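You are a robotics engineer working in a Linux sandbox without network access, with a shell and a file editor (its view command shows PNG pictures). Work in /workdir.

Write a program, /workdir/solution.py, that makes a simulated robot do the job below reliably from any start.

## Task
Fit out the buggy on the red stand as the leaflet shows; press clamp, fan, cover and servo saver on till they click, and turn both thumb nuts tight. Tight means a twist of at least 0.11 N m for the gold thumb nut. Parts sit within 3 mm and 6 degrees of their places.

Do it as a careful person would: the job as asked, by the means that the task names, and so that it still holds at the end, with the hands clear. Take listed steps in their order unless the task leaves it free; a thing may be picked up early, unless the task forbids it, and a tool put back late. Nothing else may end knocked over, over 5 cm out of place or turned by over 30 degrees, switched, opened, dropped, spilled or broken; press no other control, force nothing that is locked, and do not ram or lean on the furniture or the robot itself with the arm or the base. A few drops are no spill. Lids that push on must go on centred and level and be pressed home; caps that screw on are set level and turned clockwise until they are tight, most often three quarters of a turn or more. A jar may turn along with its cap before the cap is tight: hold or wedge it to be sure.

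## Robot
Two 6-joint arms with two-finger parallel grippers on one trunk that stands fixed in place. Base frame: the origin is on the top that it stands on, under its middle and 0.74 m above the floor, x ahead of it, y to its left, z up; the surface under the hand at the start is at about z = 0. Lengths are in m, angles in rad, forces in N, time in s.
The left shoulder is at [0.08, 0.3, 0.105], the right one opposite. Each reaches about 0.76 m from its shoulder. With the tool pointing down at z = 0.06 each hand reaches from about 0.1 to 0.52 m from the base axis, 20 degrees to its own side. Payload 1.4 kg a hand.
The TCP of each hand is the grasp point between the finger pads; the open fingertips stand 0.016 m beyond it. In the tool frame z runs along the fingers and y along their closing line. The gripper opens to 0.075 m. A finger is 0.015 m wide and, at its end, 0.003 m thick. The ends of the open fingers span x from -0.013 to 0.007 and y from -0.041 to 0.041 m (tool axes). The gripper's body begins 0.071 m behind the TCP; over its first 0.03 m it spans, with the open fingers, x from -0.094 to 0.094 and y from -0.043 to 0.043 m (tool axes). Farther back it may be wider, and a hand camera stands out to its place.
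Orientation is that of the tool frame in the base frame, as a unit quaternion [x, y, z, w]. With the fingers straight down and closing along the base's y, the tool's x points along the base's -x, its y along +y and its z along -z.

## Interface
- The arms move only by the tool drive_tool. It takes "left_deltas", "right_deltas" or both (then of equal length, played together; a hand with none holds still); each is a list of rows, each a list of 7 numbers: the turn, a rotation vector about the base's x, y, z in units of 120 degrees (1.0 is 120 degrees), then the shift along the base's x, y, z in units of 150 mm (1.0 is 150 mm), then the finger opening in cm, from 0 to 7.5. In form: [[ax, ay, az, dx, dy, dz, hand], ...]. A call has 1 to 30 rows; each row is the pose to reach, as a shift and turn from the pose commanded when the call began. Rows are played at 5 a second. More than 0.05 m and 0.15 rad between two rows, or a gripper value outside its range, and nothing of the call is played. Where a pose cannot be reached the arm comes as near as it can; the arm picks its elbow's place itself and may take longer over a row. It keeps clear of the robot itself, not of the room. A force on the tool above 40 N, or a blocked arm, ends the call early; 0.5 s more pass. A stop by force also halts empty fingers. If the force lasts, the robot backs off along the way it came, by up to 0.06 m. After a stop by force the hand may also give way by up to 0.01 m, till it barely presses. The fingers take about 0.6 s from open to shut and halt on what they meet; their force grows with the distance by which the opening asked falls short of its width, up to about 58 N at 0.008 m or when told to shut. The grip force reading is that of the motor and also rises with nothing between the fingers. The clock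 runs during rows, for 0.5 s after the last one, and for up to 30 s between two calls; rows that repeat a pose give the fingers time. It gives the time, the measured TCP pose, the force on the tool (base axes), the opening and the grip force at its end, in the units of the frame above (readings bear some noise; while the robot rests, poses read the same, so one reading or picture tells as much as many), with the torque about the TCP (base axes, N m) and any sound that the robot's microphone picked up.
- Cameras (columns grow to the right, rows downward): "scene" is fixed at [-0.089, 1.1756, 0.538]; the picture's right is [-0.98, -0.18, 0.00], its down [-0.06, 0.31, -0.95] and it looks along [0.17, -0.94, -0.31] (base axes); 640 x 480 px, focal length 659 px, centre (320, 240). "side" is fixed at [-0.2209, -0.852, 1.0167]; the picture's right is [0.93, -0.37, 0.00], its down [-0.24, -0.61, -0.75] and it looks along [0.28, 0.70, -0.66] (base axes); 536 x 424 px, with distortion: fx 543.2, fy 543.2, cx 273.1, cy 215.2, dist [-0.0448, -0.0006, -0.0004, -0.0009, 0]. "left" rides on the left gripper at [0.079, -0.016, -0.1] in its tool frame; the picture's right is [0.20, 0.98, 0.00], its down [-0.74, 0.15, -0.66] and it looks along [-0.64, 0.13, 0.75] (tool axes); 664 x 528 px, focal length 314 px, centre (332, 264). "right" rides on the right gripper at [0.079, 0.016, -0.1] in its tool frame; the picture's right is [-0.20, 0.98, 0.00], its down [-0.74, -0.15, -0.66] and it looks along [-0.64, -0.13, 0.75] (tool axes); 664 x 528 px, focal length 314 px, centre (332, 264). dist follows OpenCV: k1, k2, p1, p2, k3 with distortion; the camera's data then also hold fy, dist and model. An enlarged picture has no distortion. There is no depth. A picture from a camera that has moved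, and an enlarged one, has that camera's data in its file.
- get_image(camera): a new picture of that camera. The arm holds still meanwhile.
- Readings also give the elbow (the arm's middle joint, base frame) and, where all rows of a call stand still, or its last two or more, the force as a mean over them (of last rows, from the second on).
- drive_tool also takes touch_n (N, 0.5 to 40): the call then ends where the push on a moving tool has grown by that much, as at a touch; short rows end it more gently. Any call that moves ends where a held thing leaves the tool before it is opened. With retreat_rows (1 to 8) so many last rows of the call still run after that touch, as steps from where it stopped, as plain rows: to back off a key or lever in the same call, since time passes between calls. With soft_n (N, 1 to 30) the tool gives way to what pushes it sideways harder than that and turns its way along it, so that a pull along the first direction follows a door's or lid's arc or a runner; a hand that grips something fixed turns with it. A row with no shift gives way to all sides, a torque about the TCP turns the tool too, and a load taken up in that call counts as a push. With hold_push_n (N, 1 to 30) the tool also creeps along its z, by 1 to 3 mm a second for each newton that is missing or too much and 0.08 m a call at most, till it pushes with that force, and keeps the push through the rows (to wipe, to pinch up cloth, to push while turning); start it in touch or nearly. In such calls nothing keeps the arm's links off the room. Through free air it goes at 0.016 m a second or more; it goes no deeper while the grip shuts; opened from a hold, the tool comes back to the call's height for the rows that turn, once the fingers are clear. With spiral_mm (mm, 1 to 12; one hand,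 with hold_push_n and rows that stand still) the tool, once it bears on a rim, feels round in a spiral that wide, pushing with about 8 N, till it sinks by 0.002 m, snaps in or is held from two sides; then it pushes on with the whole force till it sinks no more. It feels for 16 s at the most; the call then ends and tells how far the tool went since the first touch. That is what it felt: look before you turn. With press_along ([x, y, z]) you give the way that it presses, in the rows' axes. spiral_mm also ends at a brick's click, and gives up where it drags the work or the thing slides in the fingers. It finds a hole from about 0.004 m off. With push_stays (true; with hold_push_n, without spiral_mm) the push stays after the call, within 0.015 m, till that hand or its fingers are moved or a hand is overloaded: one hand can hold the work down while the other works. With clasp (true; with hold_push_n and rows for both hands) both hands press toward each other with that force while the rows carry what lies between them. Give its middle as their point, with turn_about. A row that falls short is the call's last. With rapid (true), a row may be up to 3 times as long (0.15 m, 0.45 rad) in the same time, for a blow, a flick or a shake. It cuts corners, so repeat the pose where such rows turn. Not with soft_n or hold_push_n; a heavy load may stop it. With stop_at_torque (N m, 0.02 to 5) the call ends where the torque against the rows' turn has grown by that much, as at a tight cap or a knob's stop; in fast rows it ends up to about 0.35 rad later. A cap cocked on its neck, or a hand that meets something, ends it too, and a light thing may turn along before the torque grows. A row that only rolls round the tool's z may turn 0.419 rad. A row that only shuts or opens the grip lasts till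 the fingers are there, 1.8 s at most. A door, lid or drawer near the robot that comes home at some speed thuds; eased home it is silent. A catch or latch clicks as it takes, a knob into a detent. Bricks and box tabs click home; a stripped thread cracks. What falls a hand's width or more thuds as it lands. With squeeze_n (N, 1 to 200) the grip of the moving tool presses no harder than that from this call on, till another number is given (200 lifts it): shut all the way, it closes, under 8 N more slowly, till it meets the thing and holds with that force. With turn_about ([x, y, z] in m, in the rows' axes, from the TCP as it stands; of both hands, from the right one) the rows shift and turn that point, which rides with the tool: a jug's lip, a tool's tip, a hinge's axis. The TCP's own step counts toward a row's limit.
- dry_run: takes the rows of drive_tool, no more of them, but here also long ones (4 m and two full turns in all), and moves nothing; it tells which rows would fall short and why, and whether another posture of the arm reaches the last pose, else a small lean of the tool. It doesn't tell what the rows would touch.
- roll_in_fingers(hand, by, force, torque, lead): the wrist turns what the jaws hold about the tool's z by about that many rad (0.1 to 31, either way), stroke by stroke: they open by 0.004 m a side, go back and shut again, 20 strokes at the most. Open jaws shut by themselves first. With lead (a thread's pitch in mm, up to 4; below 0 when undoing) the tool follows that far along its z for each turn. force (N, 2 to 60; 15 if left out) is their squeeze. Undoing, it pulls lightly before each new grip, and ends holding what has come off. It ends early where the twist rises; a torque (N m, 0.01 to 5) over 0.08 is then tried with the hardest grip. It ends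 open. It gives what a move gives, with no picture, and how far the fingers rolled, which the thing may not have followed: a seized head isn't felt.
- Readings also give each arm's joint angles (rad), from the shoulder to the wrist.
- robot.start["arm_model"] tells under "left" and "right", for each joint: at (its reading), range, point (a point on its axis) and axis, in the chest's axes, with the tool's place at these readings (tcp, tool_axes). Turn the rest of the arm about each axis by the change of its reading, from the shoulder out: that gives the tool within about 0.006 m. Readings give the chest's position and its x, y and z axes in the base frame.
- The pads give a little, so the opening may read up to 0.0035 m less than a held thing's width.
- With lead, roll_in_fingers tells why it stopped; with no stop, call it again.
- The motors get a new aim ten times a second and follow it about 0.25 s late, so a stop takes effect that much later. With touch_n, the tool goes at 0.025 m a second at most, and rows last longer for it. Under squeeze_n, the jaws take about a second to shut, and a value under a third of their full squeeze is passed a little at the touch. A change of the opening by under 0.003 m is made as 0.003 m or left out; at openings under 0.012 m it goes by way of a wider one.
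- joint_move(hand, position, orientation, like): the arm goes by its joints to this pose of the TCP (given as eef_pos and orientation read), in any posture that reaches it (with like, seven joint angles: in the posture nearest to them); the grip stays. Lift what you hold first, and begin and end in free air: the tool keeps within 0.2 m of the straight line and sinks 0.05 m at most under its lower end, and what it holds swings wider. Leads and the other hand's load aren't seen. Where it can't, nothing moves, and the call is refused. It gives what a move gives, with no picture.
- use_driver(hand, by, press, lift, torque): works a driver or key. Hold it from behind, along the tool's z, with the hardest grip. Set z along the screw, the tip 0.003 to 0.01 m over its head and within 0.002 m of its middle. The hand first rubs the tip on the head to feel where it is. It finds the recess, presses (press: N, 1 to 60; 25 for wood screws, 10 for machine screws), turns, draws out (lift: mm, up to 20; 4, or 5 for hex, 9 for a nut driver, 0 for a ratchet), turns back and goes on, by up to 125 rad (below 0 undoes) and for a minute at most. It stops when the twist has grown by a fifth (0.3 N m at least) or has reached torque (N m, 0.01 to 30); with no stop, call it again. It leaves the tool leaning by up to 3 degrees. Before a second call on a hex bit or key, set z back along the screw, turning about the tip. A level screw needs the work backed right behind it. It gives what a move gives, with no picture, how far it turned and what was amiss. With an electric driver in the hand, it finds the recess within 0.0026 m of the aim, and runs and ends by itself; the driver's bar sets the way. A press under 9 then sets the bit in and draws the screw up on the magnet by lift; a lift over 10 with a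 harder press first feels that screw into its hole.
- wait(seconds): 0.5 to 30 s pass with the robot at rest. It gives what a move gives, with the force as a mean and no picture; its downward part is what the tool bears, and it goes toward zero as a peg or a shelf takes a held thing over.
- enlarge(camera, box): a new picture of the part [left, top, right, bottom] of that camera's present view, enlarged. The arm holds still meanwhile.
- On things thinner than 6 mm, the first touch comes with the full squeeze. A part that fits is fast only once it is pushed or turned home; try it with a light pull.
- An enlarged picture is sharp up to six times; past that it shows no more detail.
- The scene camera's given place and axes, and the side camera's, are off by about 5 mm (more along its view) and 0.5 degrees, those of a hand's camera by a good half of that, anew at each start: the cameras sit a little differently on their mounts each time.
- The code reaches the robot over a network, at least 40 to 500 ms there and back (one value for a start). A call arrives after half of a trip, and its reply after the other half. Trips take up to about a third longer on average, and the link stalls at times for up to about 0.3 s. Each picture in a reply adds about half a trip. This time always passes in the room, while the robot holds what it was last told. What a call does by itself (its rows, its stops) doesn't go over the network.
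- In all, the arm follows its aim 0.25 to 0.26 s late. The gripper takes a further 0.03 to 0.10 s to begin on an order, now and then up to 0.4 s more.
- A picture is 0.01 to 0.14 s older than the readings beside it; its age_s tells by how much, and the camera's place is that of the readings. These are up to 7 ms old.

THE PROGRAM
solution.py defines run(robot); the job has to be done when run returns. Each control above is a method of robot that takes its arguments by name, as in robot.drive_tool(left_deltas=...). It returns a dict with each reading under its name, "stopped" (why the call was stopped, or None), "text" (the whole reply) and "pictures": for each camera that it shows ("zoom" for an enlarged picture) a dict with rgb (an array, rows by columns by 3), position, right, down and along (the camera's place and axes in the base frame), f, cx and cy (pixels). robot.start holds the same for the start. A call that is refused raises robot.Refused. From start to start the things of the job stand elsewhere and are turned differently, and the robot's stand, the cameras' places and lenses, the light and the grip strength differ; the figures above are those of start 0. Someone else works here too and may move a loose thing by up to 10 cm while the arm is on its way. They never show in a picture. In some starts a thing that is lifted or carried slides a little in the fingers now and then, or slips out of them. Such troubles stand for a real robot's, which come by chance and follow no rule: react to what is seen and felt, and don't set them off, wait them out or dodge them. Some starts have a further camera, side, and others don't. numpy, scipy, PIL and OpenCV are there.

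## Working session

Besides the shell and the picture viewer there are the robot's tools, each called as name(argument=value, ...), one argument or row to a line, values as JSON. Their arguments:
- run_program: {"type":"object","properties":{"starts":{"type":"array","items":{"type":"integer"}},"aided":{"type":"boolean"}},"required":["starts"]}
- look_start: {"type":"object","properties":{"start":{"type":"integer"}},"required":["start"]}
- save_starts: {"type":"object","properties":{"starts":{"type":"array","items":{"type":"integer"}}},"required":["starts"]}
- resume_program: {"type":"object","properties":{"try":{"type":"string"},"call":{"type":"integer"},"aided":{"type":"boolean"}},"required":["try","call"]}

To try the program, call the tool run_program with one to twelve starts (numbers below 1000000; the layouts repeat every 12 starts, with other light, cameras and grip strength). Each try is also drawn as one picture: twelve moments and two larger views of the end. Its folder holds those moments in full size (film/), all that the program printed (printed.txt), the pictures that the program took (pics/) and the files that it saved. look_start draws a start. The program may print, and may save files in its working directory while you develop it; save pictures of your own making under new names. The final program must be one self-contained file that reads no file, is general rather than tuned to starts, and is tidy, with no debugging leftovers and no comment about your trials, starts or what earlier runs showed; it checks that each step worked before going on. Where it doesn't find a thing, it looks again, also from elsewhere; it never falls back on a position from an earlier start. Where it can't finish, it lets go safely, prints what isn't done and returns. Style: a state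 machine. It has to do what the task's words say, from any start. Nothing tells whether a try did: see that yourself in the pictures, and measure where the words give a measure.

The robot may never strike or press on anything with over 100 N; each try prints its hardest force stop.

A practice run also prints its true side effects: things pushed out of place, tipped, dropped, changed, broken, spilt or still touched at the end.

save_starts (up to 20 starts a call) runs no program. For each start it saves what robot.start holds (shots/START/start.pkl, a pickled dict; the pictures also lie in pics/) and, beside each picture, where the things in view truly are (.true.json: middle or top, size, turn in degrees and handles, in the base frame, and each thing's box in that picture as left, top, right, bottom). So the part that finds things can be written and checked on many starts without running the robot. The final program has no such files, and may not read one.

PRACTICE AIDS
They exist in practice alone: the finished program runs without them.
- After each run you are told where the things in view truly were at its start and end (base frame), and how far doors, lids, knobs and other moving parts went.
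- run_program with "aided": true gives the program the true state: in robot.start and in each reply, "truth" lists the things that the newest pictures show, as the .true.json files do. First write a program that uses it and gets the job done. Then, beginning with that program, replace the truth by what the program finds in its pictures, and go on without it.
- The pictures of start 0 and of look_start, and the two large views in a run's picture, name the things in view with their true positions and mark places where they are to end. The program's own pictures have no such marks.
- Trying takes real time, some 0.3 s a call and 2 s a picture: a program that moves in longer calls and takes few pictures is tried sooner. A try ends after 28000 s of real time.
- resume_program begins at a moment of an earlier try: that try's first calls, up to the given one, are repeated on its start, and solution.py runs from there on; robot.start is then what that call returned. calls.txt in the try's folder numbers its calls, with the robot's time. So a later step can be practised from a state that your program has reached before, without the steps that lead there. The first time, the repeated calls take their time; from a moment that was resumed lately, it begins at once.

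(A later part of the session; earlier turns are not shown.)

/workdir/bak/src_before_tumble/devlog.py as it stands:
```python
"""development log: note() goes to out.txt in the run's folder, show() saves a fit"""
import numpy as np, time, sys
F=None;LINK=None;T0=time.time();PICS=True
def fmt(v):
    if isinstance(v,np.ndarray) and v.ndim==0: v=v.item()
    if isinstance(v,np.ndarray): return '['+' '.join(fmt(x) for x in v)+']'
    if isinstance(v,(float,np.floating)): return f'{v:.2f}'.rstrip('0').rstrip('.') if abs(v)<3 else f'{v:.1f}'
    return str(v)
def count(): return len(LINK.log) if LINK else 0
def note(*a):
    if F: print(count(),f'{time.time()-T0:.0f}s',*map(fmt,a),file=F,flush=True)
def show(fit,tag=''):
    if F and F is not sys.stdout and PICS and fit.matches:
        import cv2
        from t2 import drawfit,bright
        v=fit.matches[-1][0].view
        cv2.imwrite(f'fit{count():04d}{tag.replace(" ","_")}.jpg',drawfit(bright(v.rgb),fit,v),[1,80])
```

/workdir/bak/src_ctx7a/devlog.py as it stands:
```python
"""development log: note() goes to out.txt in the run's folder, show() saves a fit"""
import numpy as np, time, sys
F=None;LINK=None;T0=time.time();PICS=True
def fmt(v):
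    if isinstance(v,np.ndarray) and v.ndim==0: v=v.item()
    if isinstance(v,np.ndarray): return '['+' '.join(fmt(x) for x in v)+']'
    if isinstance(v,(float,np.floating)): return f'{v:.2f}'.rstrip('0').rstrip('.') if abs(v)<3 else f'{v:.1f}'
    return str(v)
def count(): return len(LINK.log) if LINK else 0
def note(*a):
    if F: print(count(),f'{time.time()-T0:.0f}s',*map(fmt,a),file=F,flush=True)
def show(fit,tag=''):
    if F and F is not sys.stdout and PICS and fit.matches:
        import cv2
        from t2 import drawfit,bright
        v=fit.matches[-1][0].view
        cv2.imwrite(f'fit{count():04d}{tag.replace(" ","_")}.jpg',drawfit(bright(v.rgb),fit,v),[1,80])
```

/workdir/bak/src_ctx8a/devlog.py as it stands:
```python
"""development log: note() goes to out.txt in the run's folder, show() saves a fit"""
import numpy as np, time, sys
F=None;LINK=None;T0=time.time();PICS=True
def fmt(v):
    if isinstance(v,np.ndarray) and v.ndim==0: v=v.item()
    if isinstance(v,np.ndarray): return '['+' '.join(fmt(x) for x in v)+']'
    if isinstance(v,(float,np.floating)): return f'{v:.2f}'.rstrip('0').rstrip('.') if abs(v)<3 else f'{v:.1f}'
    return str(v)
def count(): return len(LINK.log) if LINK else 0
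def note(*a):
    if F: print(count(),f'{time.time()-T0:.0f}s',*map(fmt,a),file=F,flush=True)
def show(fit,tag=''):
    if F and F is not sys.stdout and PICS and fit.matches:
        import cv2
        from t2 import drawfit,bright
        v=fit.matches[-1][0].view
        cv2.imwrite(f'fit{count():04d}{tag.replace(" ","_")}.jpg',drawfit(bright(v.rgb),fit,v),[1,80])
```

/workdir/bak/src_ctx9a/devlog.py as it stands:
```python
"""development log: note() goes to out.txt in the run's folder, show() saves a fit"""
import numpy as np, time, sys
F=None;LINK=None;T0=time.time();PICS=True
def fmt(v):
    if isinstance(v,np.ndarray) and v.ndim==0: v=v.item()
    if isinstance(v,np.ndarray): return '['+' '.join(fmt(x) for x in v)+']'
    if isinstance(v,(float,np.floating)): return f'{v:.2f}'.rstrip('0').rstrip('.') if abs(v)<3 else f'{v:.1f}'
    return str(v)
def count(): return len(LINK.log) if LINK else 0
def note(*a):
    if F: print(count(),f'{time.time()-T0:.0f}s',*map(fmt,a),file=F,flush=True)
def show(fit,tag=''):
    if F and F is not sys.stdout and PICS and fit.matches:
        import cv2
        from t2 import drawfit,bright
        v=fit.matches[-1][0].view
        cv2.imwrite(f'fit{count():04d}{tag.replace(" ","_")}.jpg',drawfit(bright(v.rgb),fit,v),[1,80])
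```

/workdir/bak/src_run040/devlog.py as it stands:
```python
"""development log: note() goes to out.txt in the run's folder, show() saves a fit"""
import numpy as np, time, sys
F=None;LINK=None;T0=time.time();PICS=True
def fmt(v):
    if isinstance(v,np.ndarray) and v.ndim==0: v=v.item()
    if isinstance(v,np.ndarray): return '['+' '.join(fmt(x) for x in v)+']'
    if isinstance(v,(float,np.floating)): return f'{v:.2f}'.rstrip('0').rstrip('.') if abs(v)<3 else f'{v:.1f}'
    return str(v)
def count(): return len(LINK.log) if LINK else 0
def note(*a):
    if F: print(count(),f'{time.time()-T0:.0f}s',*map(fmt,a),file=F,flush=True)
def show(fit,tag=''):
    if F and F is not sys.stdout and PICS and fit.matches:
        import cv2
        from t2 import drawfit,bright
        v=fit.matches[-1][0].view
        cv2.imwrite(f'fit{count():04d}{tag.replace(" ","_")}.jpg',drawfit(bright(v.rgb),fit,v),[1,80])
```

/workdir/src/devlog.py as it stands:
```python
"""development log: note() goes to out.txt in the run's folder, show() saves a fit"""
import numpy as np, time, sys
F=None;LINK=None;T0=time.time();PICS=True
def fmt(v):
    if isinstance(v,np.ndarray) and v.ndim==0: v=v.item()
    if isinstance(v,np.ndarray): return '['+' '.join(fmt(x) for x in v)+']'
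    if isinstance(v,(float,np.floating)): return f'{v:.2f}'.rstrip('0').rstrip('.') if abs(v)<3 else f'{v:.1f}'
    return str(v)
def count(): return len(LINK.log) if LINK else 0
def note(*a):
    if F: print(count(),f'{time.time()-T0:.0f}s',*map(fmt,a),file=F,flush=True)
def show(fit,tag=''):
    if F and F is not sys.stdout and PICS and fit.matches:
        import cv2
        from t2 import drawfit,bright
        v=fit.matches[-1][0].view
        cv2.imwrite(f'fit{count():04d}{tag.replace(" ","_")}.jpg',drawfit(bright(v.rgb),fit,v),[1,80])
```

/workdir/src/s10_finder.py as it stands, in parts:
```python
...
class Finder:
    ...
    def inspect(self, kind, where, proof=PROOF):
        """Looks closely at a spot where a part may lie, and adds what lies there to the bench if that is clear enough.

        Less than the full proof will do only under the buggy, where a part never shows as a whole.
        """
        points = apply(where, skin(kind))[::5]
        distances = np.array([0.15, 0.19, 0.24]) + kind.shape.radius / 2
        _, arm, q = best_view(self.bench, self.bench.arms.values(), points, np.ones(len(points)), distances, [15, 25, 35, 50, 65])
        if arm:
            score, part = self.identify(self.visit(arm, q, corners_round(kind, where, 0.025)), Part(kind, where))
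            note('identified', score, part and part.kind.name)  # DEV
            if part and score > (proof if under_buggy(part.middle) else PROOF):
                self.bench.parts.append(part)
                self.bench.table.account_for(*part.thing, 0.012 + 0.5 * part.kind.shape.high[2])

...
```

run_program(
  starts=[68,69,70,71,72,74],
  aided=true,
)

```text
start 68: the program ran to its end; ended at 591 s after 238 calls; force stops 0; side effects: none; picture: runs/042_start68/film.png
truly, at the start (base frame, m): silver buggy motor middle [0.438, -0.06, 0.018], turned 67.0 degrees; orange speed controller middle [0.424, 0.298, 0.012], turned 41.0 degrees; purple receiver middle [0.434, 0.372, 0.008], turned -144.0 degrees; red banded servo middle [0.464, 0.083, 0.021], turned 83.0 degrees; long stick pack middle [0.34, -0.095, 0.012], turned -70.0 degrees; blue battery strap middle [0.187, -0.148, 0.007], turned -19.0 degrees; red finned motor clamp middle [0.529, -0.171, 0.013], turned -120.0 degrees; black cooling fan middle [0.119, 0.233, 0.006], turned -172.0 degrees; clear receiver cover middle [0.177, -0.053, 0.01], turned 113.0 degrees; white servo saver middle [0.434, 0.227, 0.006], turned -6.0 degrees; gold thumb nut middle [0.225, 0.103, 0.006], turned -11.0 degrees; gold thumb nut middle [0.327, -0.193, 0.006], turned -87.0 degrees; front right buggy wheel middle [0.407, 0.225, 0.062], turned to -0.0 degrees (shut 0.0, open 360.0); club address label middle [0.5, -0.308, 0.075], turned -90.0 degrees; boxed bearings middle [0.392, -0.348, 0.012], turned -90.0 degrees; boxed shocks middle [0.342, -0.27, 0.011], turned -90.0 degrees
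truly, at the end (base frame, m): silver buggy motor middle [0.438, -0.06, 0.018], turned 67.0 degrees; orange speed controller middle [0.427, 0.296, 0.012], turned 37.0 degrees; purple receiver middle [0.228, 0.05, 0.008], turned -18.0 degrees; red banded servo middle [0.394, 0.325, 0.021], turned -131.0 degrees; long stick pack middle [0.34, -0.095, 0.012], turned -70.0 degrees; blue battery strap middle [0.187, -0.148, 0.007], turned -19.0 degrees; red finned motor clamp middle [0.529, -0.171, 0.013], turned -120.0 degrees; black cooling fan middle [0.119, 0.233, 0.006], turned -172.0 degrees; clear receiver cover middle [0.177, -0.053, 0.01], turned 113.0 degrees; white servo saver middle [0.291, 0.283, 0.006], turned -64.0 degrees; gold thumb nut middle [0.225, 0.103, 0.006], turned -11.0 degrees; gold thumb nut middle [0.123, 0.133, 0.006], turned 116.0 degrees; front left buggy wheel middle [0.233, 0.225, 0.062], turned to -0.0 degrees (shut 0.0, open 360.0); front right buggy wheel middle [0.407, 0.225, 0.062], turned to -0.0 degrees (shut 0.0, open 360.0); buggy chassis middle [0.32, 0.104, 0.076], turned -90.0 degrees; rear left buggy wheel middle [0.233, -0.035, 0.062], turned to -0.0 degrees (shut 0.0, open 360.0)
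truly, parts that move: front right buggy wheel turns from 0 (shut) to 360 (open) degrees: -0 at the start, -0 to -0 on the way, -0 at the end; front left buggy wheel turns from 0 (shut) to 360 (open) degrees: -0 at the start, -0 to -0 on the way, -0 at the end; rear right buggy wheel turns from 0 (shut) to 360 (open) degrees: -0 at the start, -0 to -0 on the way, -0 at the end; rear left buggy wheel turns from 0 (shut) to 360 (open) degrees: -0 at the start, -0 to -0 on the way, -0 at the end; brown spares carton left bottom flap turns from 90 (shut) to 0 (open) degrees: 0 at the start, 0 to 0 on the way, 0 at the end; brown spares carton front bottom flap turns from 90 (shut) to 0 (open) degrees: 0 at the start, 0 to 0 on the way, 0 at the end; brown spares carton left wall turns from 90 (shut) to 0 (open) degrees: 2 at the start, 2 to 2 on the way, 2 at the end

start 69: the program ran to its end; ended at 805 s after 328 calls; force stops 0; side effects: none; picture: runs/042_start69/film.png
truly, at the start (base frame, m): silver buggy motor middle [0.415, -0.186, 0.018], turned 94.0 degrees; orange speed controller middle [0.355, 0.242, 0.012], turned 103.0 degrees; purple receiver middle [0.254, 0.342, 0.008], turned -19.0 degrees; red banded servo middle [0.074, 0.143, 0.021], turned -156.0 degrees; long stick pack middle [0.132, -0.009, 0.012], turned 101.0 degrees; blue battery strap middle [0.151, -0.179, 0.007], turned -14.0 degrees; red finned motor clamp middle [0.396, -0.059, 0.013], turned 95.0 degrees; black cooling fan middle [0.432, 0.25, 0.006], turned 71.0 degrees; clear receiver cover middle [0.211, 0.205, 0.01], turned -8.0 degrees; white servo saver middle [0.139, 0.202, 0.006], turned -157.0 degrees; gold thumb nut middle [0.285, -0.163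, 0.006], turned -4.0 degrees; gold thumb nut middle [0.015, 0.088, 0.006], turned -146.0 degrees; club address label middle [0.45, -0.358, 0.075], turned -90.0 degrees; label feeder middle [0.476, -0.358, 0.038], turned -90.0 degrees; front right buggy wheel middle [0.357, 0.175, 0.062], turned to -0.0 degrees (shut 0.0, open 360.0); boxed shocks middle [0.292, -0.32, 0.011], turned -90.0 degrees
truly, at the end (base frame, m): silver buggy motor middle [0.439, -0.176, 0.018], turned 173.0 degrees; orange speed controller middle [0.355, 0.242, 0.012], turned 103.0 degrees; purple receiver middle [0.326, 0.292, 0.008], turned -125.0 degrees; red banded servo middle [0.074, 0.143, 0.021], turned -156.0 degrees; long stick pack middle [0.132, -0.009, 0.012], turned 101.0 degrees; blue battery strap middle [0.151, -0.179, 0.007], turned -14.0 degrees; red finned motor clamp middle [0.397, 0.339, 0.017], turned -10.0 degrees; black cooling fan middle [0.432, 0.25, 0.006], turned 71.0 degrees; clear receiver cover middle [0.494, 0.312, 0.01], turned 30.0 degrees; white servo saver middle [0.139, 0.202, 0.006], turned -157.0 degrees; gold thumb nut middle [0.238, -0.244, 0.006], turned -6.0 degrees; gold thumb nut middle [0.015, 0.088, 0.006], turned -146.0 degrees; front right buggy wheel middle [0.357, 0.175, 0.062], turned to -0.0 degrees (shut 0.0, open 360.0); front left buggy wheel middle [0.183, 0.175, 0.062], turned to -0.0 degrees (shut 0.0, open 360.0); buggy chassis middle [0.27, 0.054, 0.076], turned -90.0 degrees; brown spares carton left bottom flap middle [0.2, -0.535, 0.008], turned to 0.0 degrees (shut 90.0, open 0.0)
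truly, parts that move: front right buggy wheel turns from 0 (shut) to 360 (open) degrees: -0 at the start, -0 to -0 on the way, -0 at the end; front left buggy wheel turns from 0 (shut) to 360 (open) degrees: -0 at the start, -0 to -0 on the way, -0 at the end; rear right buggy wheel turns from 0 (shut) to 360 (open) degrees: -0 at the start, -0 to -0 on the way, -0 at the end; rear left buggy wheel turns from 0 (shut) to 360 (open) degrees: -0 at the start, -0 to -0 on the way, -0 at the end; brown spares carton left bottom flap turns from 90 (shut) to 0 (open) degrees: 0 at the start, 0 to 0 on the way, 0 at the end; brown spares carton left wall turns from 90 (shut) to 0 (open) degrees: 2 at the start, 2 to 2 on the way, 2 at the end; brown spares carton front bottom flap turns from 90 (shut) to 0 (open) degrees: 0 at the start, 0 to 0 on the way, 0 at the end

start 70: the program ran to its end; ended at 466 s after 200 calls; force stops 0; side effects: none; picture: runs/042_start70/film.png
truly, at the start (base frame, m): silver buggy motor middle [0.412, -0.019, 0.018], turned 138.0 degrees; orange speed controller middle [0.307, 0.222, 0.012], turned 135.0 degrees; purple receiver middle [0.121, 0.122, 0.008], turned 110.0 degrees; red banded servo middle [0.146, 0.234, 0.021], turned -151.0 degrees; long stick pack middle [0.186, -0.159, 0.012], turned -15.0 degrees; blue battery strap middle [0.191, -0.226, 0.007], turned 1.0 degrees; red finned motor clamp middle [0.39, -0.151, 0.013], turned 117.0 degrees; black cooling fan middle [0.352, 0.289, 0.006], turned 177.0 degrees; clear receiver cover middle [0.116, -0.006, 0.01], turned -91.0 degrees; white servo saver middle [0.178, 0.024, 0.006], turned -27.0 degrees; gold thumb nut middle [0.298, 0.284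, 0.006], turned 53.0 degrees; gold thumb nut middle [0.364, -0.3, 0.006], turned 135.0 degrees; club address label middle [0.45, -0.358, 0.075], turned -90.0 degrees; label feeder middle [0.476, -0.358, 0.038], turned -90.0 degrees; front right buggy wheel middle [0.357, 0.175, 0.062], turned to -0.0 degrees (shut 0.0, open 360.0); boxed shocks middle [0.292, -0.32, 0.011], turned -90.0 degrees
truly, at the end (base frame, m): silver buggy motor middle [0.412, -0.019, 0.018], turned 138.0 degrees; orange speed controller middle [0.307, 0.222, 0.012], turned 135.0 degrees; purple receiver middle [0.121, 0.122, 0.008], turned 110.0 degrees; red banded servo middle [0.146, 0.234, 0.021], turned -151.0 degrees; long stick pack middle [0.186, -0.159, 0.012], turned -15.0 degrees; blue battery strap middle [0.191, -0.226, 0.007], turned 1.0 degrees; red finned motor clamp middle [0.39, -0.151, 0.013], turned 117.0 degrees; black cooling fan middle [0.396, 0.339, 0.006], turned -180.0 degrees; clear receiver cover middle [0.473, 0.258, 0.01], turned 83.0 degrees; white servo saver middle [0.178, 0.024, 0.006], turned -27.0 degrees; gold thumb nut middle [0.307, 0.282, 0.006], turned 164.0 degrees; gold thumb nut middle [0.364, -0.3, 0.006], turned 135.0 degrees; front right buggy wheel middle [0.357, 0.175, 0.062], turned to -0.0 degrees (shut 0.0, open 360.0); front left buggy wheel middle [0.183, 0.175, 0.062], turned to -0.0 degrees (shut 0.0, open 360.0); brown spares carton left bottom flap middle [0.2, -0.535, 0.008], turned to 0.0 degrees (shut 90.0, open 0.0); brown spares carton left wall middle [0.282, -0.535, 0.008], turned to 2.0 degrees (shut 90.0, open 0.0)
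truly, parts that move: front right buggy wheel turns from 0 (shut) to 360 (open) degrees: -0 at the start, -0 to -0 on the way, -0 at the end; front left buggy wheel turns from 0 (shut) to 360 (open) degrees: -0 at the start, -0 to -0 on the way, -0 at the end; rear right buggy wheel turns from 0 (shut) to 360 (open) degrees: -0 at the start, -0 to -0 on the way, -0 at the end; rear left buggy wheel turns from 0 (shut) to 360 (open) degrees: -0 at the start, -0 to -0 on the way, -0 at the end; brown spares carton left bottom flap turns from 90 (shut) to 0 (open) degrees: 0 at the start, 0 to 0 on the way, 0 at the end; brown spares carton left wall turns from 90 (shut) to 0 (open) degrees: 2 at the start, 2 to 2 on the way, 2 at the end; brown spares carton front bottom flap turns from 90 (shut) to 0 (open) degrees: 0 at the start, 0 to 0 on the way, 0 at the end

start 71: the program ran to its end; ended at 766 s after 272 calls; force stops 0; side effects: none; picture: runs/042_start71/film.png
truly, at the start (base frame, m): silver buggy motor middle [0.269, -0.157, 0.018], turned -8.0 degrees; orange speed controller middle [0.31, -0.077, 0.012], turned 32.0 degrees; red banded servo middle [0.185, 0.246, 0.021], turned -100.0 degrees; long stick pack middle [0.117, -0.137, 0.012], turned -33.0 degrees; blue battery strap middle [0.368, -0.269, 0.007], turned 89.0 degrees; red finned motor clamp middle [0.448, -0.23, 0.013], turned 95.0 degrees; black cooling fan middle [0.272, 0.206, 0.006], turned -175.0 degrees; clear receiver cover middle [0.162, 0.324, 0.01], turned -164.0 degrees; white servo saver middle [0.37, -0.011, 0.006], turned 55.0 degrees; gold thumb nut middle [0.378, 0.317, 0.006], turned -20.0 degrees; gold thumb nut middle [0.384, -0.087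, 0.006], turned 109.0 degrees; club address label middle [0.45, -0.358, 0.075], turned -90.0 degrees; label feeder middle [0.476, -0.358, 0.038], turned -90.0 degrees; front right buggy wheel middle [0.357, 0.175, 0.062], turned to -0.0 degrees (shut 0.0, open 360.0); boxed shocks middle [0.292, -0.32, 0.011], turned -90.0 degrees; boxed bearings middle [0.342, -0.398, 0.012], turned -90.0 degrees
truly, at the end (base frame, m): silver buggy motor middle [0.269, -0.157, 0.018], turned -8.0 degrees; orange speed controller middle [0.31, -0.077, 0.012], turned 32.0 degrees; red banded servo middle [0.468, 0.34, 0.021], turned -48.0 degrees; long stick pack middle [0.117, -0.137, 0.012], turned -33.0 degrees; blue battery strap middle [0.368, -0.269, 0.007], turned 89.0 degrees; red finned motor clamp middle [0.448, -0.23, 0.013], turned 95.0 degrees; black cooling fan middle [0.272, 0.206, 0.006], turned -175.0 degrees; clear receiver cover middle [0.341, 0.309, 0.015], turned 150.0 degrees; white servo saver middle [0.503, 0.261, 0.006], turned 28.0 degrees; gold thumb nut middle [0.378, 0.317, 0.006], turned -20.0 degrees; gold thumb nut middle [0.384, -0.087, 0.006], turned 109.0 degrees; front right buggy wheel middle [0.357, 0.175, 0.062], turned to -0.0 degrees (shut 0.0, open 360.0); front left buggy wheel middle [0.183, 0.175, 0.062], turned to -0.0 degrees (shut 0.0, open 360.0); buggy chassis middle [0.27, 0.054, 0.076], turned -90.0 degrees; buggy leaflet middle [0.586, 0.041, 0.133], turned -94.0 degrees; brown spares carton left bottom flap middle [0.2, -0.535, 0.008], turned to 0.0 degrees (shut 90.0, open 0.0)
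truly, parts that move: front right buggy wheel turns from 0 (shut) to 360 (open) degrees: -0 at the start, -0 to -0 on the way, -0 at the end; front left buggy wheel turns from 0 (shut) to 360 (open) degrees: -0 at the start, -0 to -0 on the way, -0 at the end; rear right buggy wheel turns from 0 (shut) to 360 (open) degrees: -0 at the start, -0 to -0 on the way, -0 at the end; rear left buggy wheel turns from 0 (shut) to 360 (open) degrees: -0 at the start, -0 to -0 on the way, -0 at the end; brown spares carton left bottom flap turns from 90 (shut) to 0 (open) degrees: 0 at the start, 0 to 0 on the way, 0 at the end; brown spares carton left wall turns from 90 (shut) to 0 (open) degrees: 2 at the start, 2 to 2 on the way, 2 at the end; brown spares carton front bottom flap turns from 90 (shut) to 0 (open) degrees: 0 at the start, 0 to 0 on the way, 0 at the end; door lever turns from 0 (shut) to 40 (open) degrees: -0 at the start, -0 to -0 on the way, -0 at the end

start 72: the program ran to its end; ended at 746 s after 276 calls; force stops 0; side effects: none; picture: runs/042_start72/film.png
truly, at the start (base frame, m): silver buggy motor middle [0.443, -0.128, 0.018], turned 143.0 degrees; orange speed controller middle [0.433, 0.221, 0.012], turned -56.0 degrees; purple receiver middle [0.275, 0.191, 0.008], turned -146.0 degrees; red banded servo middle [0.018, 0.131, 0.021], turned -117.0 degrees; long stick pack middle [0.136, -0.084, 0.012], turned 150.0 degrees; blue battery strap middle [0.185, -0.185, 0.007], turned -3.0 degrees; red finned motor clamp middle [0.384, -0.251, 0.013], turned -30.0 degrees; black cooling fan middle [0.326, 0.214, 0.006], turned 95.0 degrees; clear receiver cover middle [0.184, 0.25, 0.01], turned 82.0 degrees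; white servo saver middle [0.357, 0.263, 0.006], turned -55.0 degrees; gold thumb nut middle [0.3, 0.297, 0.006], turned 148.0 degrees; club address label middle [0.45, -0.358, 0.075], turned -90.0 degrees; label feeder middle [0.476, -0.358, 0.038], turned -90.0 degrees; front right buggy wheel middle [0.357, 0.175, 0.062], turned to -0.0 degrees (shut 0.0, open 360.0); boxed shocks middle [0.292, -0.32, 0.011], turned -90.0 degrees; boxed bearings middle [0.342, -0.398, 0.012], turned -90.0 degrees
truly, at the end (base frame, m): silver buggy motor middle [0.443, -0.128, 0.018], turned 143.0 degrees; orange speed controller middle [0.433, 0.221, 0.012], turned -56.0 degrees; purple receiver middle [0.275, 0.191, 0.008], turned -146.0 degrees; red banded servo middle [0.445, 0.285, 0.021], turned 16.0 degrees; long stick pack middle [0.136, -0.084, 0.012], turned 150.0 degrees; blue battery strap middle [0.185, -0.185, 0.007], turned -3.0 degrees; red finned motor clamp middle [0.384, -0.251, 0.013], turned -30.0 degrees; black cooling fan middle [0.125, 0.088, 0.006], turned -41.0 degrees; clear receiver cover middle [0.503, 0.291, 0.01], turned -32.0 degrees; white servo saver middle [0.382, 0.331, 0.006], turned -156.0 degrees; gold thumb nut middle [0.3, 0.297, 0.006], turned 148.0 degrees; front left buggy wheel middle [0.183, 0.175, 0.062], turned to -0.0 degrees (shut 0.0, open 360.0); buggy chassis middle [0.27, 0.054, 0.076], turned -90.0 degrees; rear left buggy wheel middle [0.183, -0.085, 0.062], turned to -0.0 degrees (shut 0.0, open 360.0); front right buggy wheel middle [0.357, 0.175, 0.062], turned to -0.0 degrees (shut 0.0, open 360.0); rear right buggy wheel middle [0.357, -0.085, 0.062], turned to -0.0 degrees (shut 0.0, open 360.0)
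truly, parts that move: front right buggy wheel turns from 0 (shut) to 360 (open) degrees: -0 at the start, -0 to -0 on the way, -0 at the end; front left buggy wheel turns from 0 (shut) to 360 (open) degrees: -0 at the start, -0 to -0 on the way, -0 at the end; brown spares carton left bottom flap turns from 90 (shut) to 0 (open) degrees: 0 at the start, 0 to 0 on the way, 0 at the end; rear right buggy wheel turns from 0 (shut) to 360 (open) degrees: -0 at the start, -0 to -0 on the way, -0 at the end; rear left buggy wheel turns from 0 (shut) to 360 (open) degrees: -0 at the start, -0 to -0 on the way, -0 at the end; brown spares carton left wall turns from 90 (shut) to 0 (open) degrees: 2 at the start, 2 to 2 on the way, 2 at the end; brown spares carton front bottom flap turns from 90 (shut) to 0 (open) degrees: 0 at the start, 0 to 0 on the way, 0 at the end; door lever turns from 0 (shut) to 40 (open) degrees: -0 at the start, -0 to -0 on the way, -0 at the end

start 74: the program ran to its end; ended at 1701 s after 568 calls; force stops 0; side effects: buggy servo on the floor; buggy clamp on the floor; picture: runs/042_start74/film.png
truly, at the start (base frame, m): silver buggy motor middle [0.51, -0.198, 0.018], turned 6.0 degrees; orange speed controller middle [0.37, 0.212, 0.012], turned -88.0 degrees; purple receiver middle [0.411, 0.029, 0.008], turned -6.0 degrees; red banded servo middle [0.305, 0.271, 0.021], turned 104.0 degrees; long stick pack middle [0.249, -0.122, 0.012], turned 34.0 degrees; blue battery strap middle [0.235, -0.237, 0.007], turned -17.0 degrees; red finned motor clamp middle [0.372, -0.17, 0.013], turned 90.0 degrees; black cooling fan middle [0.296, 0.189, 0.006], turned 7.0 degrees; clear receiver cover middle [0.362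, 0.132, 0.01], turned -166.0 degrees; white servo saver middle [0.12, -0.069, 0.006], turned -152.0 degrees; gold thumb nut middle [0.061, -0.07, 0.006], turned -77.0 degrees; gold thumb nut middle [0.044, 0.109, 0.006], turned 3.0 degrees; club address label middle [0.45, -0.358, 0.075], turned -90.0 degrees; label feeder middle [0.476, -0.358, 0.038], turned -90.0 degrees; front right buggy wheel middle [0.357, 0.175, 0.062], turned to -0.0 degrees (shut 0.0, open 360.0); boxed shocks middle [0.292, -0.32, 0.011], turned -90.0 degrees
truly, at the end (base frame, m): silver buggy motor middle [0.041, -0.154, 0.018], turned 68.0 degrees; orange speed controller middle [-0.031, -0.116, 0.012], turned 82.0 degrees; purple receiver middle [0.411, 0.029, 0.008], turned -6.0 degrees; red banded servo middle [0.57, 1.137, -0.719], turned 169.0 degrees; long stick pack middle [0.249, -0.122, 0.012], turned 34.0 degrees; blue battery strap middle [0.235, -0.237, 0.007], turned -17.0 degrees; red finned motor clamp middle [0.606, 0.257, -0.723], turned -51.0 degrees; black cooling fan middle [0.296, 0.189, 0.006], turned 7.0 degrees; clear receiver cover middle [0.362, 0.132, 0.01], turned -166.0 degrees; white servo saver middle [0.12, -0.069, 0.006], turned -152.0 degrees; gold thumb nut middle [0.116, -0.113, 0.006], turned -29.0 degrees; boxed shocks middle [0.292, -0.32, 0.011], turned -90.0 degrees; boxed motor middle [0.212, -0.357, 0.02], turned -89.0 degrees; boxed pinions middle [0.275, -0.398, 0.01], turned -90.0 degrees; boxed servo middle [0.193, -0.402, 0.013], turned -89.0 degrees; boxed bearings middle [0.342, -0.398, 0.012], turned -90.0 degrees
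truly, parts that move: front right buggy wheel turns from 0 (shut) to 360 (open) degrees: -0 at the start, -0 to -0 on the way, 0 at the end; front left buggy wheel turns from 0 (shut) to 360 (open) degrees: -0 at the start, -2.2 to 0.2 on the way, -0.3 at the end; rear right buggy wheel turns from 0 (shut) to 360 (open) degrees: -0 at the start, -0 to -0 on the way, 0 at the end; rear left buggy wheel turns from 0 (shut) to 360 (open) degrees: -0 at the start, -0 to -0 on the way, 0 at the end; brown spares carton left bottom flap turns from 90 (shut) to 0 (open) degrees: 0 at the start, 0 to 0 on the way, 0 at the end; brown spares carton left wall turns from 90 (shut) to 0 (open) degrees: 2 at the start, 2 to 2 on the way, 2 at the end; brown spares carton front bottom flap turns from 90 (shut) to 0 (open) degrees: 0 at the start, 0 to 0 on the way, 0 at the end; door lever turns from 0 (shut) to 40 (open) degrees: -0 at the start, -0 to -0 on the way, -0 at the end
```

```bash
cd /workdir; for s in 68 69 70 71 72 74; do echo == $s; grep "SPILL\|RESULT\|TROUBLE\|identified" runs/042_start$s/out.txt | sed -n '/SPILL/,$p' | grep -v "TROUBLE spilt" | sed 's/^\([0-9]*\) [0-9]*s /\1 /; s/identified/id/; s/TROUBLE/T/; s/SPILL/\nSPILL/; s/\[(\[.*\], /[/' | cut -c1-70 | tr '\n' ';' | sed 's/;SPILL/\nSPILL/g' | cut -c1-520; echo; done
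```

```text
== 68
140 
SPILL thumb nut turned 95.4 from [-229.8 38.7 64.8];146 id 0.74 thumb nut;149 id 0.86 thumb nut;149 RESULT thumb nut after 1 [0)];158 T the fingers do not get round the cover;163 id 0.8 cover;166 id 0.78 cover;166 RESULT cover after 1 [0)];177 
SPILL receiver turned 103.1 from [-182.0 -47.3 80.6];183 id 0 None;186 id 0.74 receiver;189 id 0.76 receiver;189 RESULT receiver after 2 [0)];200 
SPILL servo turned 93.8 from [65.9 260.3 63.4];206 id 0.59 servo;209 id 0.76 servo;209 RESULT servo after 1 [0)];209 RESULT cannot spill speed controller;220 
SPILL servo saver turned 75.5 from [-33.0 280.6 77.4];226 id 0 None;235 id 0.85 servo saver;238 id 0.88 servo saver;238 RESULT servo saver after 2 [0)];

== 69
161 
SPILL cover turned 90.4 from [264.1 232.7 35.5];168 id 0.81 cover;188 id 0.82 cover;188 RESULT cover after 2 [0)];188 RESULT cannot spill servo saver;200 
SPILL motor turned 68.9 from [152.7 -229.0 71.9];206 id 0.55 motor;209 id 0.44 motor;209 RESULT motor after 1 [14)];219 
SPILL clamp turned 10.2 from [175.5 29.3 78.2];225 id 0 None;228 id 0.83 clamp;259 T the fingers did not close on the clamp as they should;263 id 0.77 clamp;307 id 0.97 clamp;307 RESULT clamp after 6 [0)];316 
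SPILL receiver turned 101.9 from [16.5 276.6 53.2];322 id 0.28 receiver;325 id 0.89 receiver;328 id 0.89 receiver;328 RESULT receiver after 2 [0)];

== 70
123 
SPILL thumb nut turned 101.2 from [11.4 274.4 79.4];129 id 0.81 thumb nut;132 id 0.84 thumb nut;132 RESULT thumb nut after 1 [0)];143 
SPILL cover turned 96.8 from [206.5 247.0 61.2];149 id 0.82 cover;152 id 0.7 cover;152 RESULT cover after 1 [0)];152 RESULT cannot spill clamp;152 RESULT cannot spill motor;159 
SPILL fan turned 105.5 from [247.9 294.5 76.4];165 id 0.28 fan;168 id 0.76 fan;200 id 0.65 fan;200 RESULT fan after 4 [0)];200 RESULT cannot spill servo;

== 71
135 
SPILL cover turned 110.4 from [45.4 279.0 74.0];141 id 0.4 cover;144 id 0.5 cover;144 RESULT cover after 1 [22)];144 RESULT cannot spill speed controller;144 RESULT cannot spill clamp;151 
SPILL servo saver turned 77.8 from [263.8 276.9 47.2];157 id 0 None;160 id 0.66 servo saver;163 id 0.6 servo saver;163 RESULT servo saver after 2 [180)];170 
SPILL servo turned 105.7 from [207.2 273.0 71.5];176 id 0 None;179 id 0.26 servo;182 id 0.28 servo;192 id 0.11 servo;202 id 0.34 servo;214 id 0.1 servo;217 id 0.15 servo;220 id 0.01 servo;230 id 0.09 servo;233 id 0.1 servo;236 id 0.12 servo;240 id 0.31 servo;243 id 0 servo;246 id 0.1 servo;250 id 0.4 servo;272 id 0.67 servo;272 RESULT servo after 3 [0)];

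== 72
171 
SPILL cover turned 92.6 from [216.2 255.8 39.3];178 id 0.89 cover;181 id 0.89 cover;181 RESULT cover after 1 [0)];192 
SPILL servo turned 104.4 from [163.3 260.8 84.0];198 id 0.67 servo;201 id 0.63 servo;201 RESULT servo after 1 [0)];210 
SPILL servo saver turned 101.6 from [118.6 295.7 68.1];216 id 0.7 servo saver;224 T the fingers did not close on the servo saver as they should;228 id 0.75 servo saver;236 T the fingers did not close on the servo saver as they should;240 id 0.56 servo saver;258 id 0.73 servo saver;258 RESULT servo saver after 4 [90)];266 
SPILL fan turned 98.7 from [-156.7 53.7 76.8];273 id 0.7 fan;276 id 0.8 fan;276 RESULT fan after 1 [0)];276 RESULT cannot spill receiver;

== 74
136 
SPILL thumb nut turned 100.8 from [-180.8 -158.6 66.5];142 id 0.82 thumb nut;145 id 0.81 thumb nut;145 RESULT thumb nut after 1 [0)];145 RESULT cannot spill cover;155 
SPILL motor turned 95.9 from [-198.2 -153.9 85.5];161 id 0.12 motor;170 id 0.16 motor;174 id 0.14 motor;178 id 0.26 motor;182 id 0.14 motor;185 id 0.12 motor;188 id 0.01 motor;191 id 0.11 motor;194 id 0 motor;197 id 0.11 motor;200 id 0 None;203 id 0 None;207 id 0.2 motor;217 id 0.02 motor;220 id 0.25 motor;223 id 0.2 motor;227 id 0.18 motor;230 id 0.18 motor;234 id 0.34 motor;237 id 0.24 motor;240 id 0.03 motor;251 id 0.04 motor;254 id 0.14 motor;257 id 0.2 motor;260 id 0.11 motor;263 id 0.17 motor;266 id 0.21 moto
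SPILL speed controller turned 83.1 from [-131.5 2.4 45.9];335 id 0.55 speed controller;378 id 0.69 speed controller;378 RESULT speed controller after 3 [0)];387 
SPILL servo turned 100.5 from [156.9 346.7 80.0];394 id 0.32 motor;397 id 0.18 motor;400 id 0.22 servo;403 id 0.21 motor;406 id 0.18 motor;409 id 0.33 motor;412 id 0.16 motor;415 id 0.18 servo;418 id 0.05 motor;421 id 0.17 motor;424 id 0.17 motor;427 id 0.17 motor;430 id 0.21 motor;433 id 0.13 motor;445 id 0.15 motor;448 id 0.2 servo;451 id 0.1 servo;454 id 0.15 motor;457 id 0.35 servo;460 id 0.22 motor;463 id 0.17 motor;467 id 0.08 motor;470 id 0.15 motor;473 id 0.04 servo;473 RESULT servo after 2 [0)];484 
SPILL clamp turned 168.9 from [137.6 299.4 77.3];490 id 0.45 servo;493 id 0.35 motor;496 id 0.23 motor;506 id 0.38 motor;509 id 0.31 clamp;512 id 0.15 clamp;515 id 0.15 clamp;532 id 0.37 clamp;535 id 0.18 clamp;538 id 0.18 clamp;541 id 0.15 clamp;544 id 0.41 clamp;560 T the fingers do not get round the clamp;565 id 0.4 clamp;568 id 0.14 clamp;568 RESULT clamp after 3 [180)];
```

```bash
cd /workdir; sed -n '/SPILL servo saver/,/RESULT/p' runs/042_start71/out.txt | grep "cand\|BELIEF\|truth\|ident" | cut -c1-130 | head -24;  sed -n '/SPILL servo saver/,/RESULT/p' runs/042_start72/out.txt | grep "BELIEF\|truth\|ident\|MOVE\|grip \|put down" | cut -c1-150; cat src/devlog.py | tail -12; ls runs/042_start71/pics | sed -n '70,90p' | tr '\n' ' '
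```

```text
157 407s identified 0 None
160 412s    cand servo_saver 0.83 0.36 305 TURNED [-3.2 1.13] 90
160 412s    cand servo_saver 0.8 0.29 313 TURNED [-2.68 -0.96] 90
160 413s    cand servo_saver 0.8 0.29 313 TURNED [-2.66 -1.01] 90
160 413s    cand servo_saver 0.77 0.76 294 TRUE [-2.75 0.52] 5
160 414s    cand servo_saver 0.75 0.34 299 TURNED [-3.6 1.59] 90
160 415s    cand servo_saver 0.75 0.34 269 TURNED [2.21 5.1] 118
160 416s    cand servo_saver 0.71 0.67 319 TURNED [-3.8 -0.22] 180
160 417s    cand servo_saver 0.69 0.26 332 TURNED [5.2 3.3] 93
160 417s    cand servo_saver 0.68 0.31 285 TURNED [1.58 2.63] 167
160 417s    cand servo_saver 0.68 0.28 331 TURNED [5.7 3.2] 94
160 418s    cand servo_saver 0.66 0.23 316 TURNED [-0.56 -3.1] 179
160 418s    cand servo_saver 0.64 0.24 301 TURNED [5.7 -4.7] 133
160 419s    cand servo_saver 0.64 0.2 295 TURNED [-2.87 0.65] 167
160 419s    cand servo_saver 0.64 0.23 339 TURNED [-2.68 0.75] 167
160 419s identified 0.66 servo saver
160 419s BELIEF servo saver [-0 -0 -1] [228.5 219.7 8.5]
160 419s    truth servo saver at [231.0 219.0 6.0] yaw 117.0 tilt 180 | error [-2.76 0.55 0] -5.0
163 425s    cand servo_saver 0.88 0.51 206 TURNED [-3.7 0.17] 90
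163 426s    cand servo_saver 0.86 0.44 190 TURNED [-3.8 0.61] 90
163 427s    cand servo_saver 0.83 0.45 204 TURNED [-2.69 -1.56] 90
163 427s    cand servo_saver 0.74 0.38 173 TURNED [3.6 6.3] 113
163 428s    cand servo_saver 0.72 0.71 196 TRUE [-2.77 -0.03] 5
163 428s    cand servo_saver 0.72 0.69 206 TURNED [-3.9 -0.57] 180
216 512s identified 0.7 servo saver
216 512s BELIEF servo saver [0.98 0.18 -0] [155.7 310.2 6.0]
216 512s    truth servo saver at [154.0 311.0 6.0] yaw -33.0 tilt 90 | error [-0.28 0.85 -0.03] -90.1
216 517s MOVE servo saver left 1.19 0.2 > 1.19 0.2 [110.5 284.8 7.5] 0 tip [-1.3 8.7 7.0] w 31.6
218 522s    truth servo saver at [154.0 311.0 6.0] yaw -33.0 tilt 90 | error [0.56 -0.48 1] -91.3
221 523s grip [0.33 -0.54 -0.2] 0 31.6 44.4 [-0.7 0.4 4.6]
228 538s identified 0.75 servo saver
228 538s BELIEF servo saver [0.98 0.18 -0] [164.9 318.8 6.0]
228 538s    truth servo saver at [161.0 319.0 6.0] yaw -34.0 tilt 90 | error [2.02 1.47 -0.03] -90.5
228 543s MOVE servo saver left 1.34 0.2 > 1.19 0.2 [110.5 284.8 7.5] 0 tip [-1.3 8.7 7.0] w 31.6
230 547s    truth servo saver at [161.0 319.0 6.0] yaw -34.0 tilt 90 | error [1.85 0.04 0.81] -91.8
233 549s grip [-0.24 0.42 -0.89] 13.1 31.6 58.0 [0.5 -0.6 6.8]
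240 560s identified 0.56 servo saver
240 560s BELIEF servo saver [-0 -1 -0] [166.8 321.8 15.7]
240 560s    truth servo saver at [168.0 327.0 6.0] yaw -36.0 tilt 90 | error [-3.2 -3.7 10.0] 89.4
240 571s MOVE servo saver left 6.9 18.0 > 4.0 47.0 [98.3 294.7 3.2] 0 tip [0 0 3.0] w 15.0
242 576s    truth servo saver at [168.0 327.0 6.0] yaw -36.0 tilt 90 | error [-4.4 -6.8 11.0] 88.8
246 578s grip [0.65 0.14 -1.46] 13.4 15.0 57.8 [2.6 0.6 2.7]
252 586s put down [0.39 -0.23 0.09 -0.12 0.32 0.2] [0.3 0.4 5.9]
255 588s BELIEF servo saver [-0 -0 -1] [97.4 298.1 8.5]
255 588s    truth servo saver at [112.0 286.0 6.0] yaw -66.0 tilt 90 | error [-14.7 12.3 0] 86.2
258 593s identified 0.73 servo saver
    if isinstance(v,np.ndarray): return '['+' '.join(fmt(x) for x in v)+']'
    if isinstance(v,(float,np.floating)): return f'{v:.2f}'.rstrip('0').rstrip('.') if abs(v)<3 else f'{v:.1f}'
    return str(v)
def count(): return len(LINK.log) if LINK else 0
def note(*a):
    if F: print(count(),f'{time.time()-T0:.0f}s',*map(fmt,a),file=F,flush=True)
def show(fit,tag=''):
    if F and F is not sys.stdout and PICS and fit.matches:
        import cv2
        from t2 import drawfit,bright
        v=fit.matches[-1][0].view
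        cv2.imwrite(f'fit{count():04d}{tag.replace(" ","_")}.jpg',drawfit(bright(v.rgb),fit,v),[1,80])
078_left.png 082_right.json 082_right.png 084_right.json 084_right.png 087_right.json 087_right.png 089_right.json 089_right.png 093_right.json 093_right.png 097_right.json 097_right.png 100_left.json 100_left.png 104_right.json 104_right.png 105_zoom.json 105_zoom.png 108_left.json 108_left.png 
```

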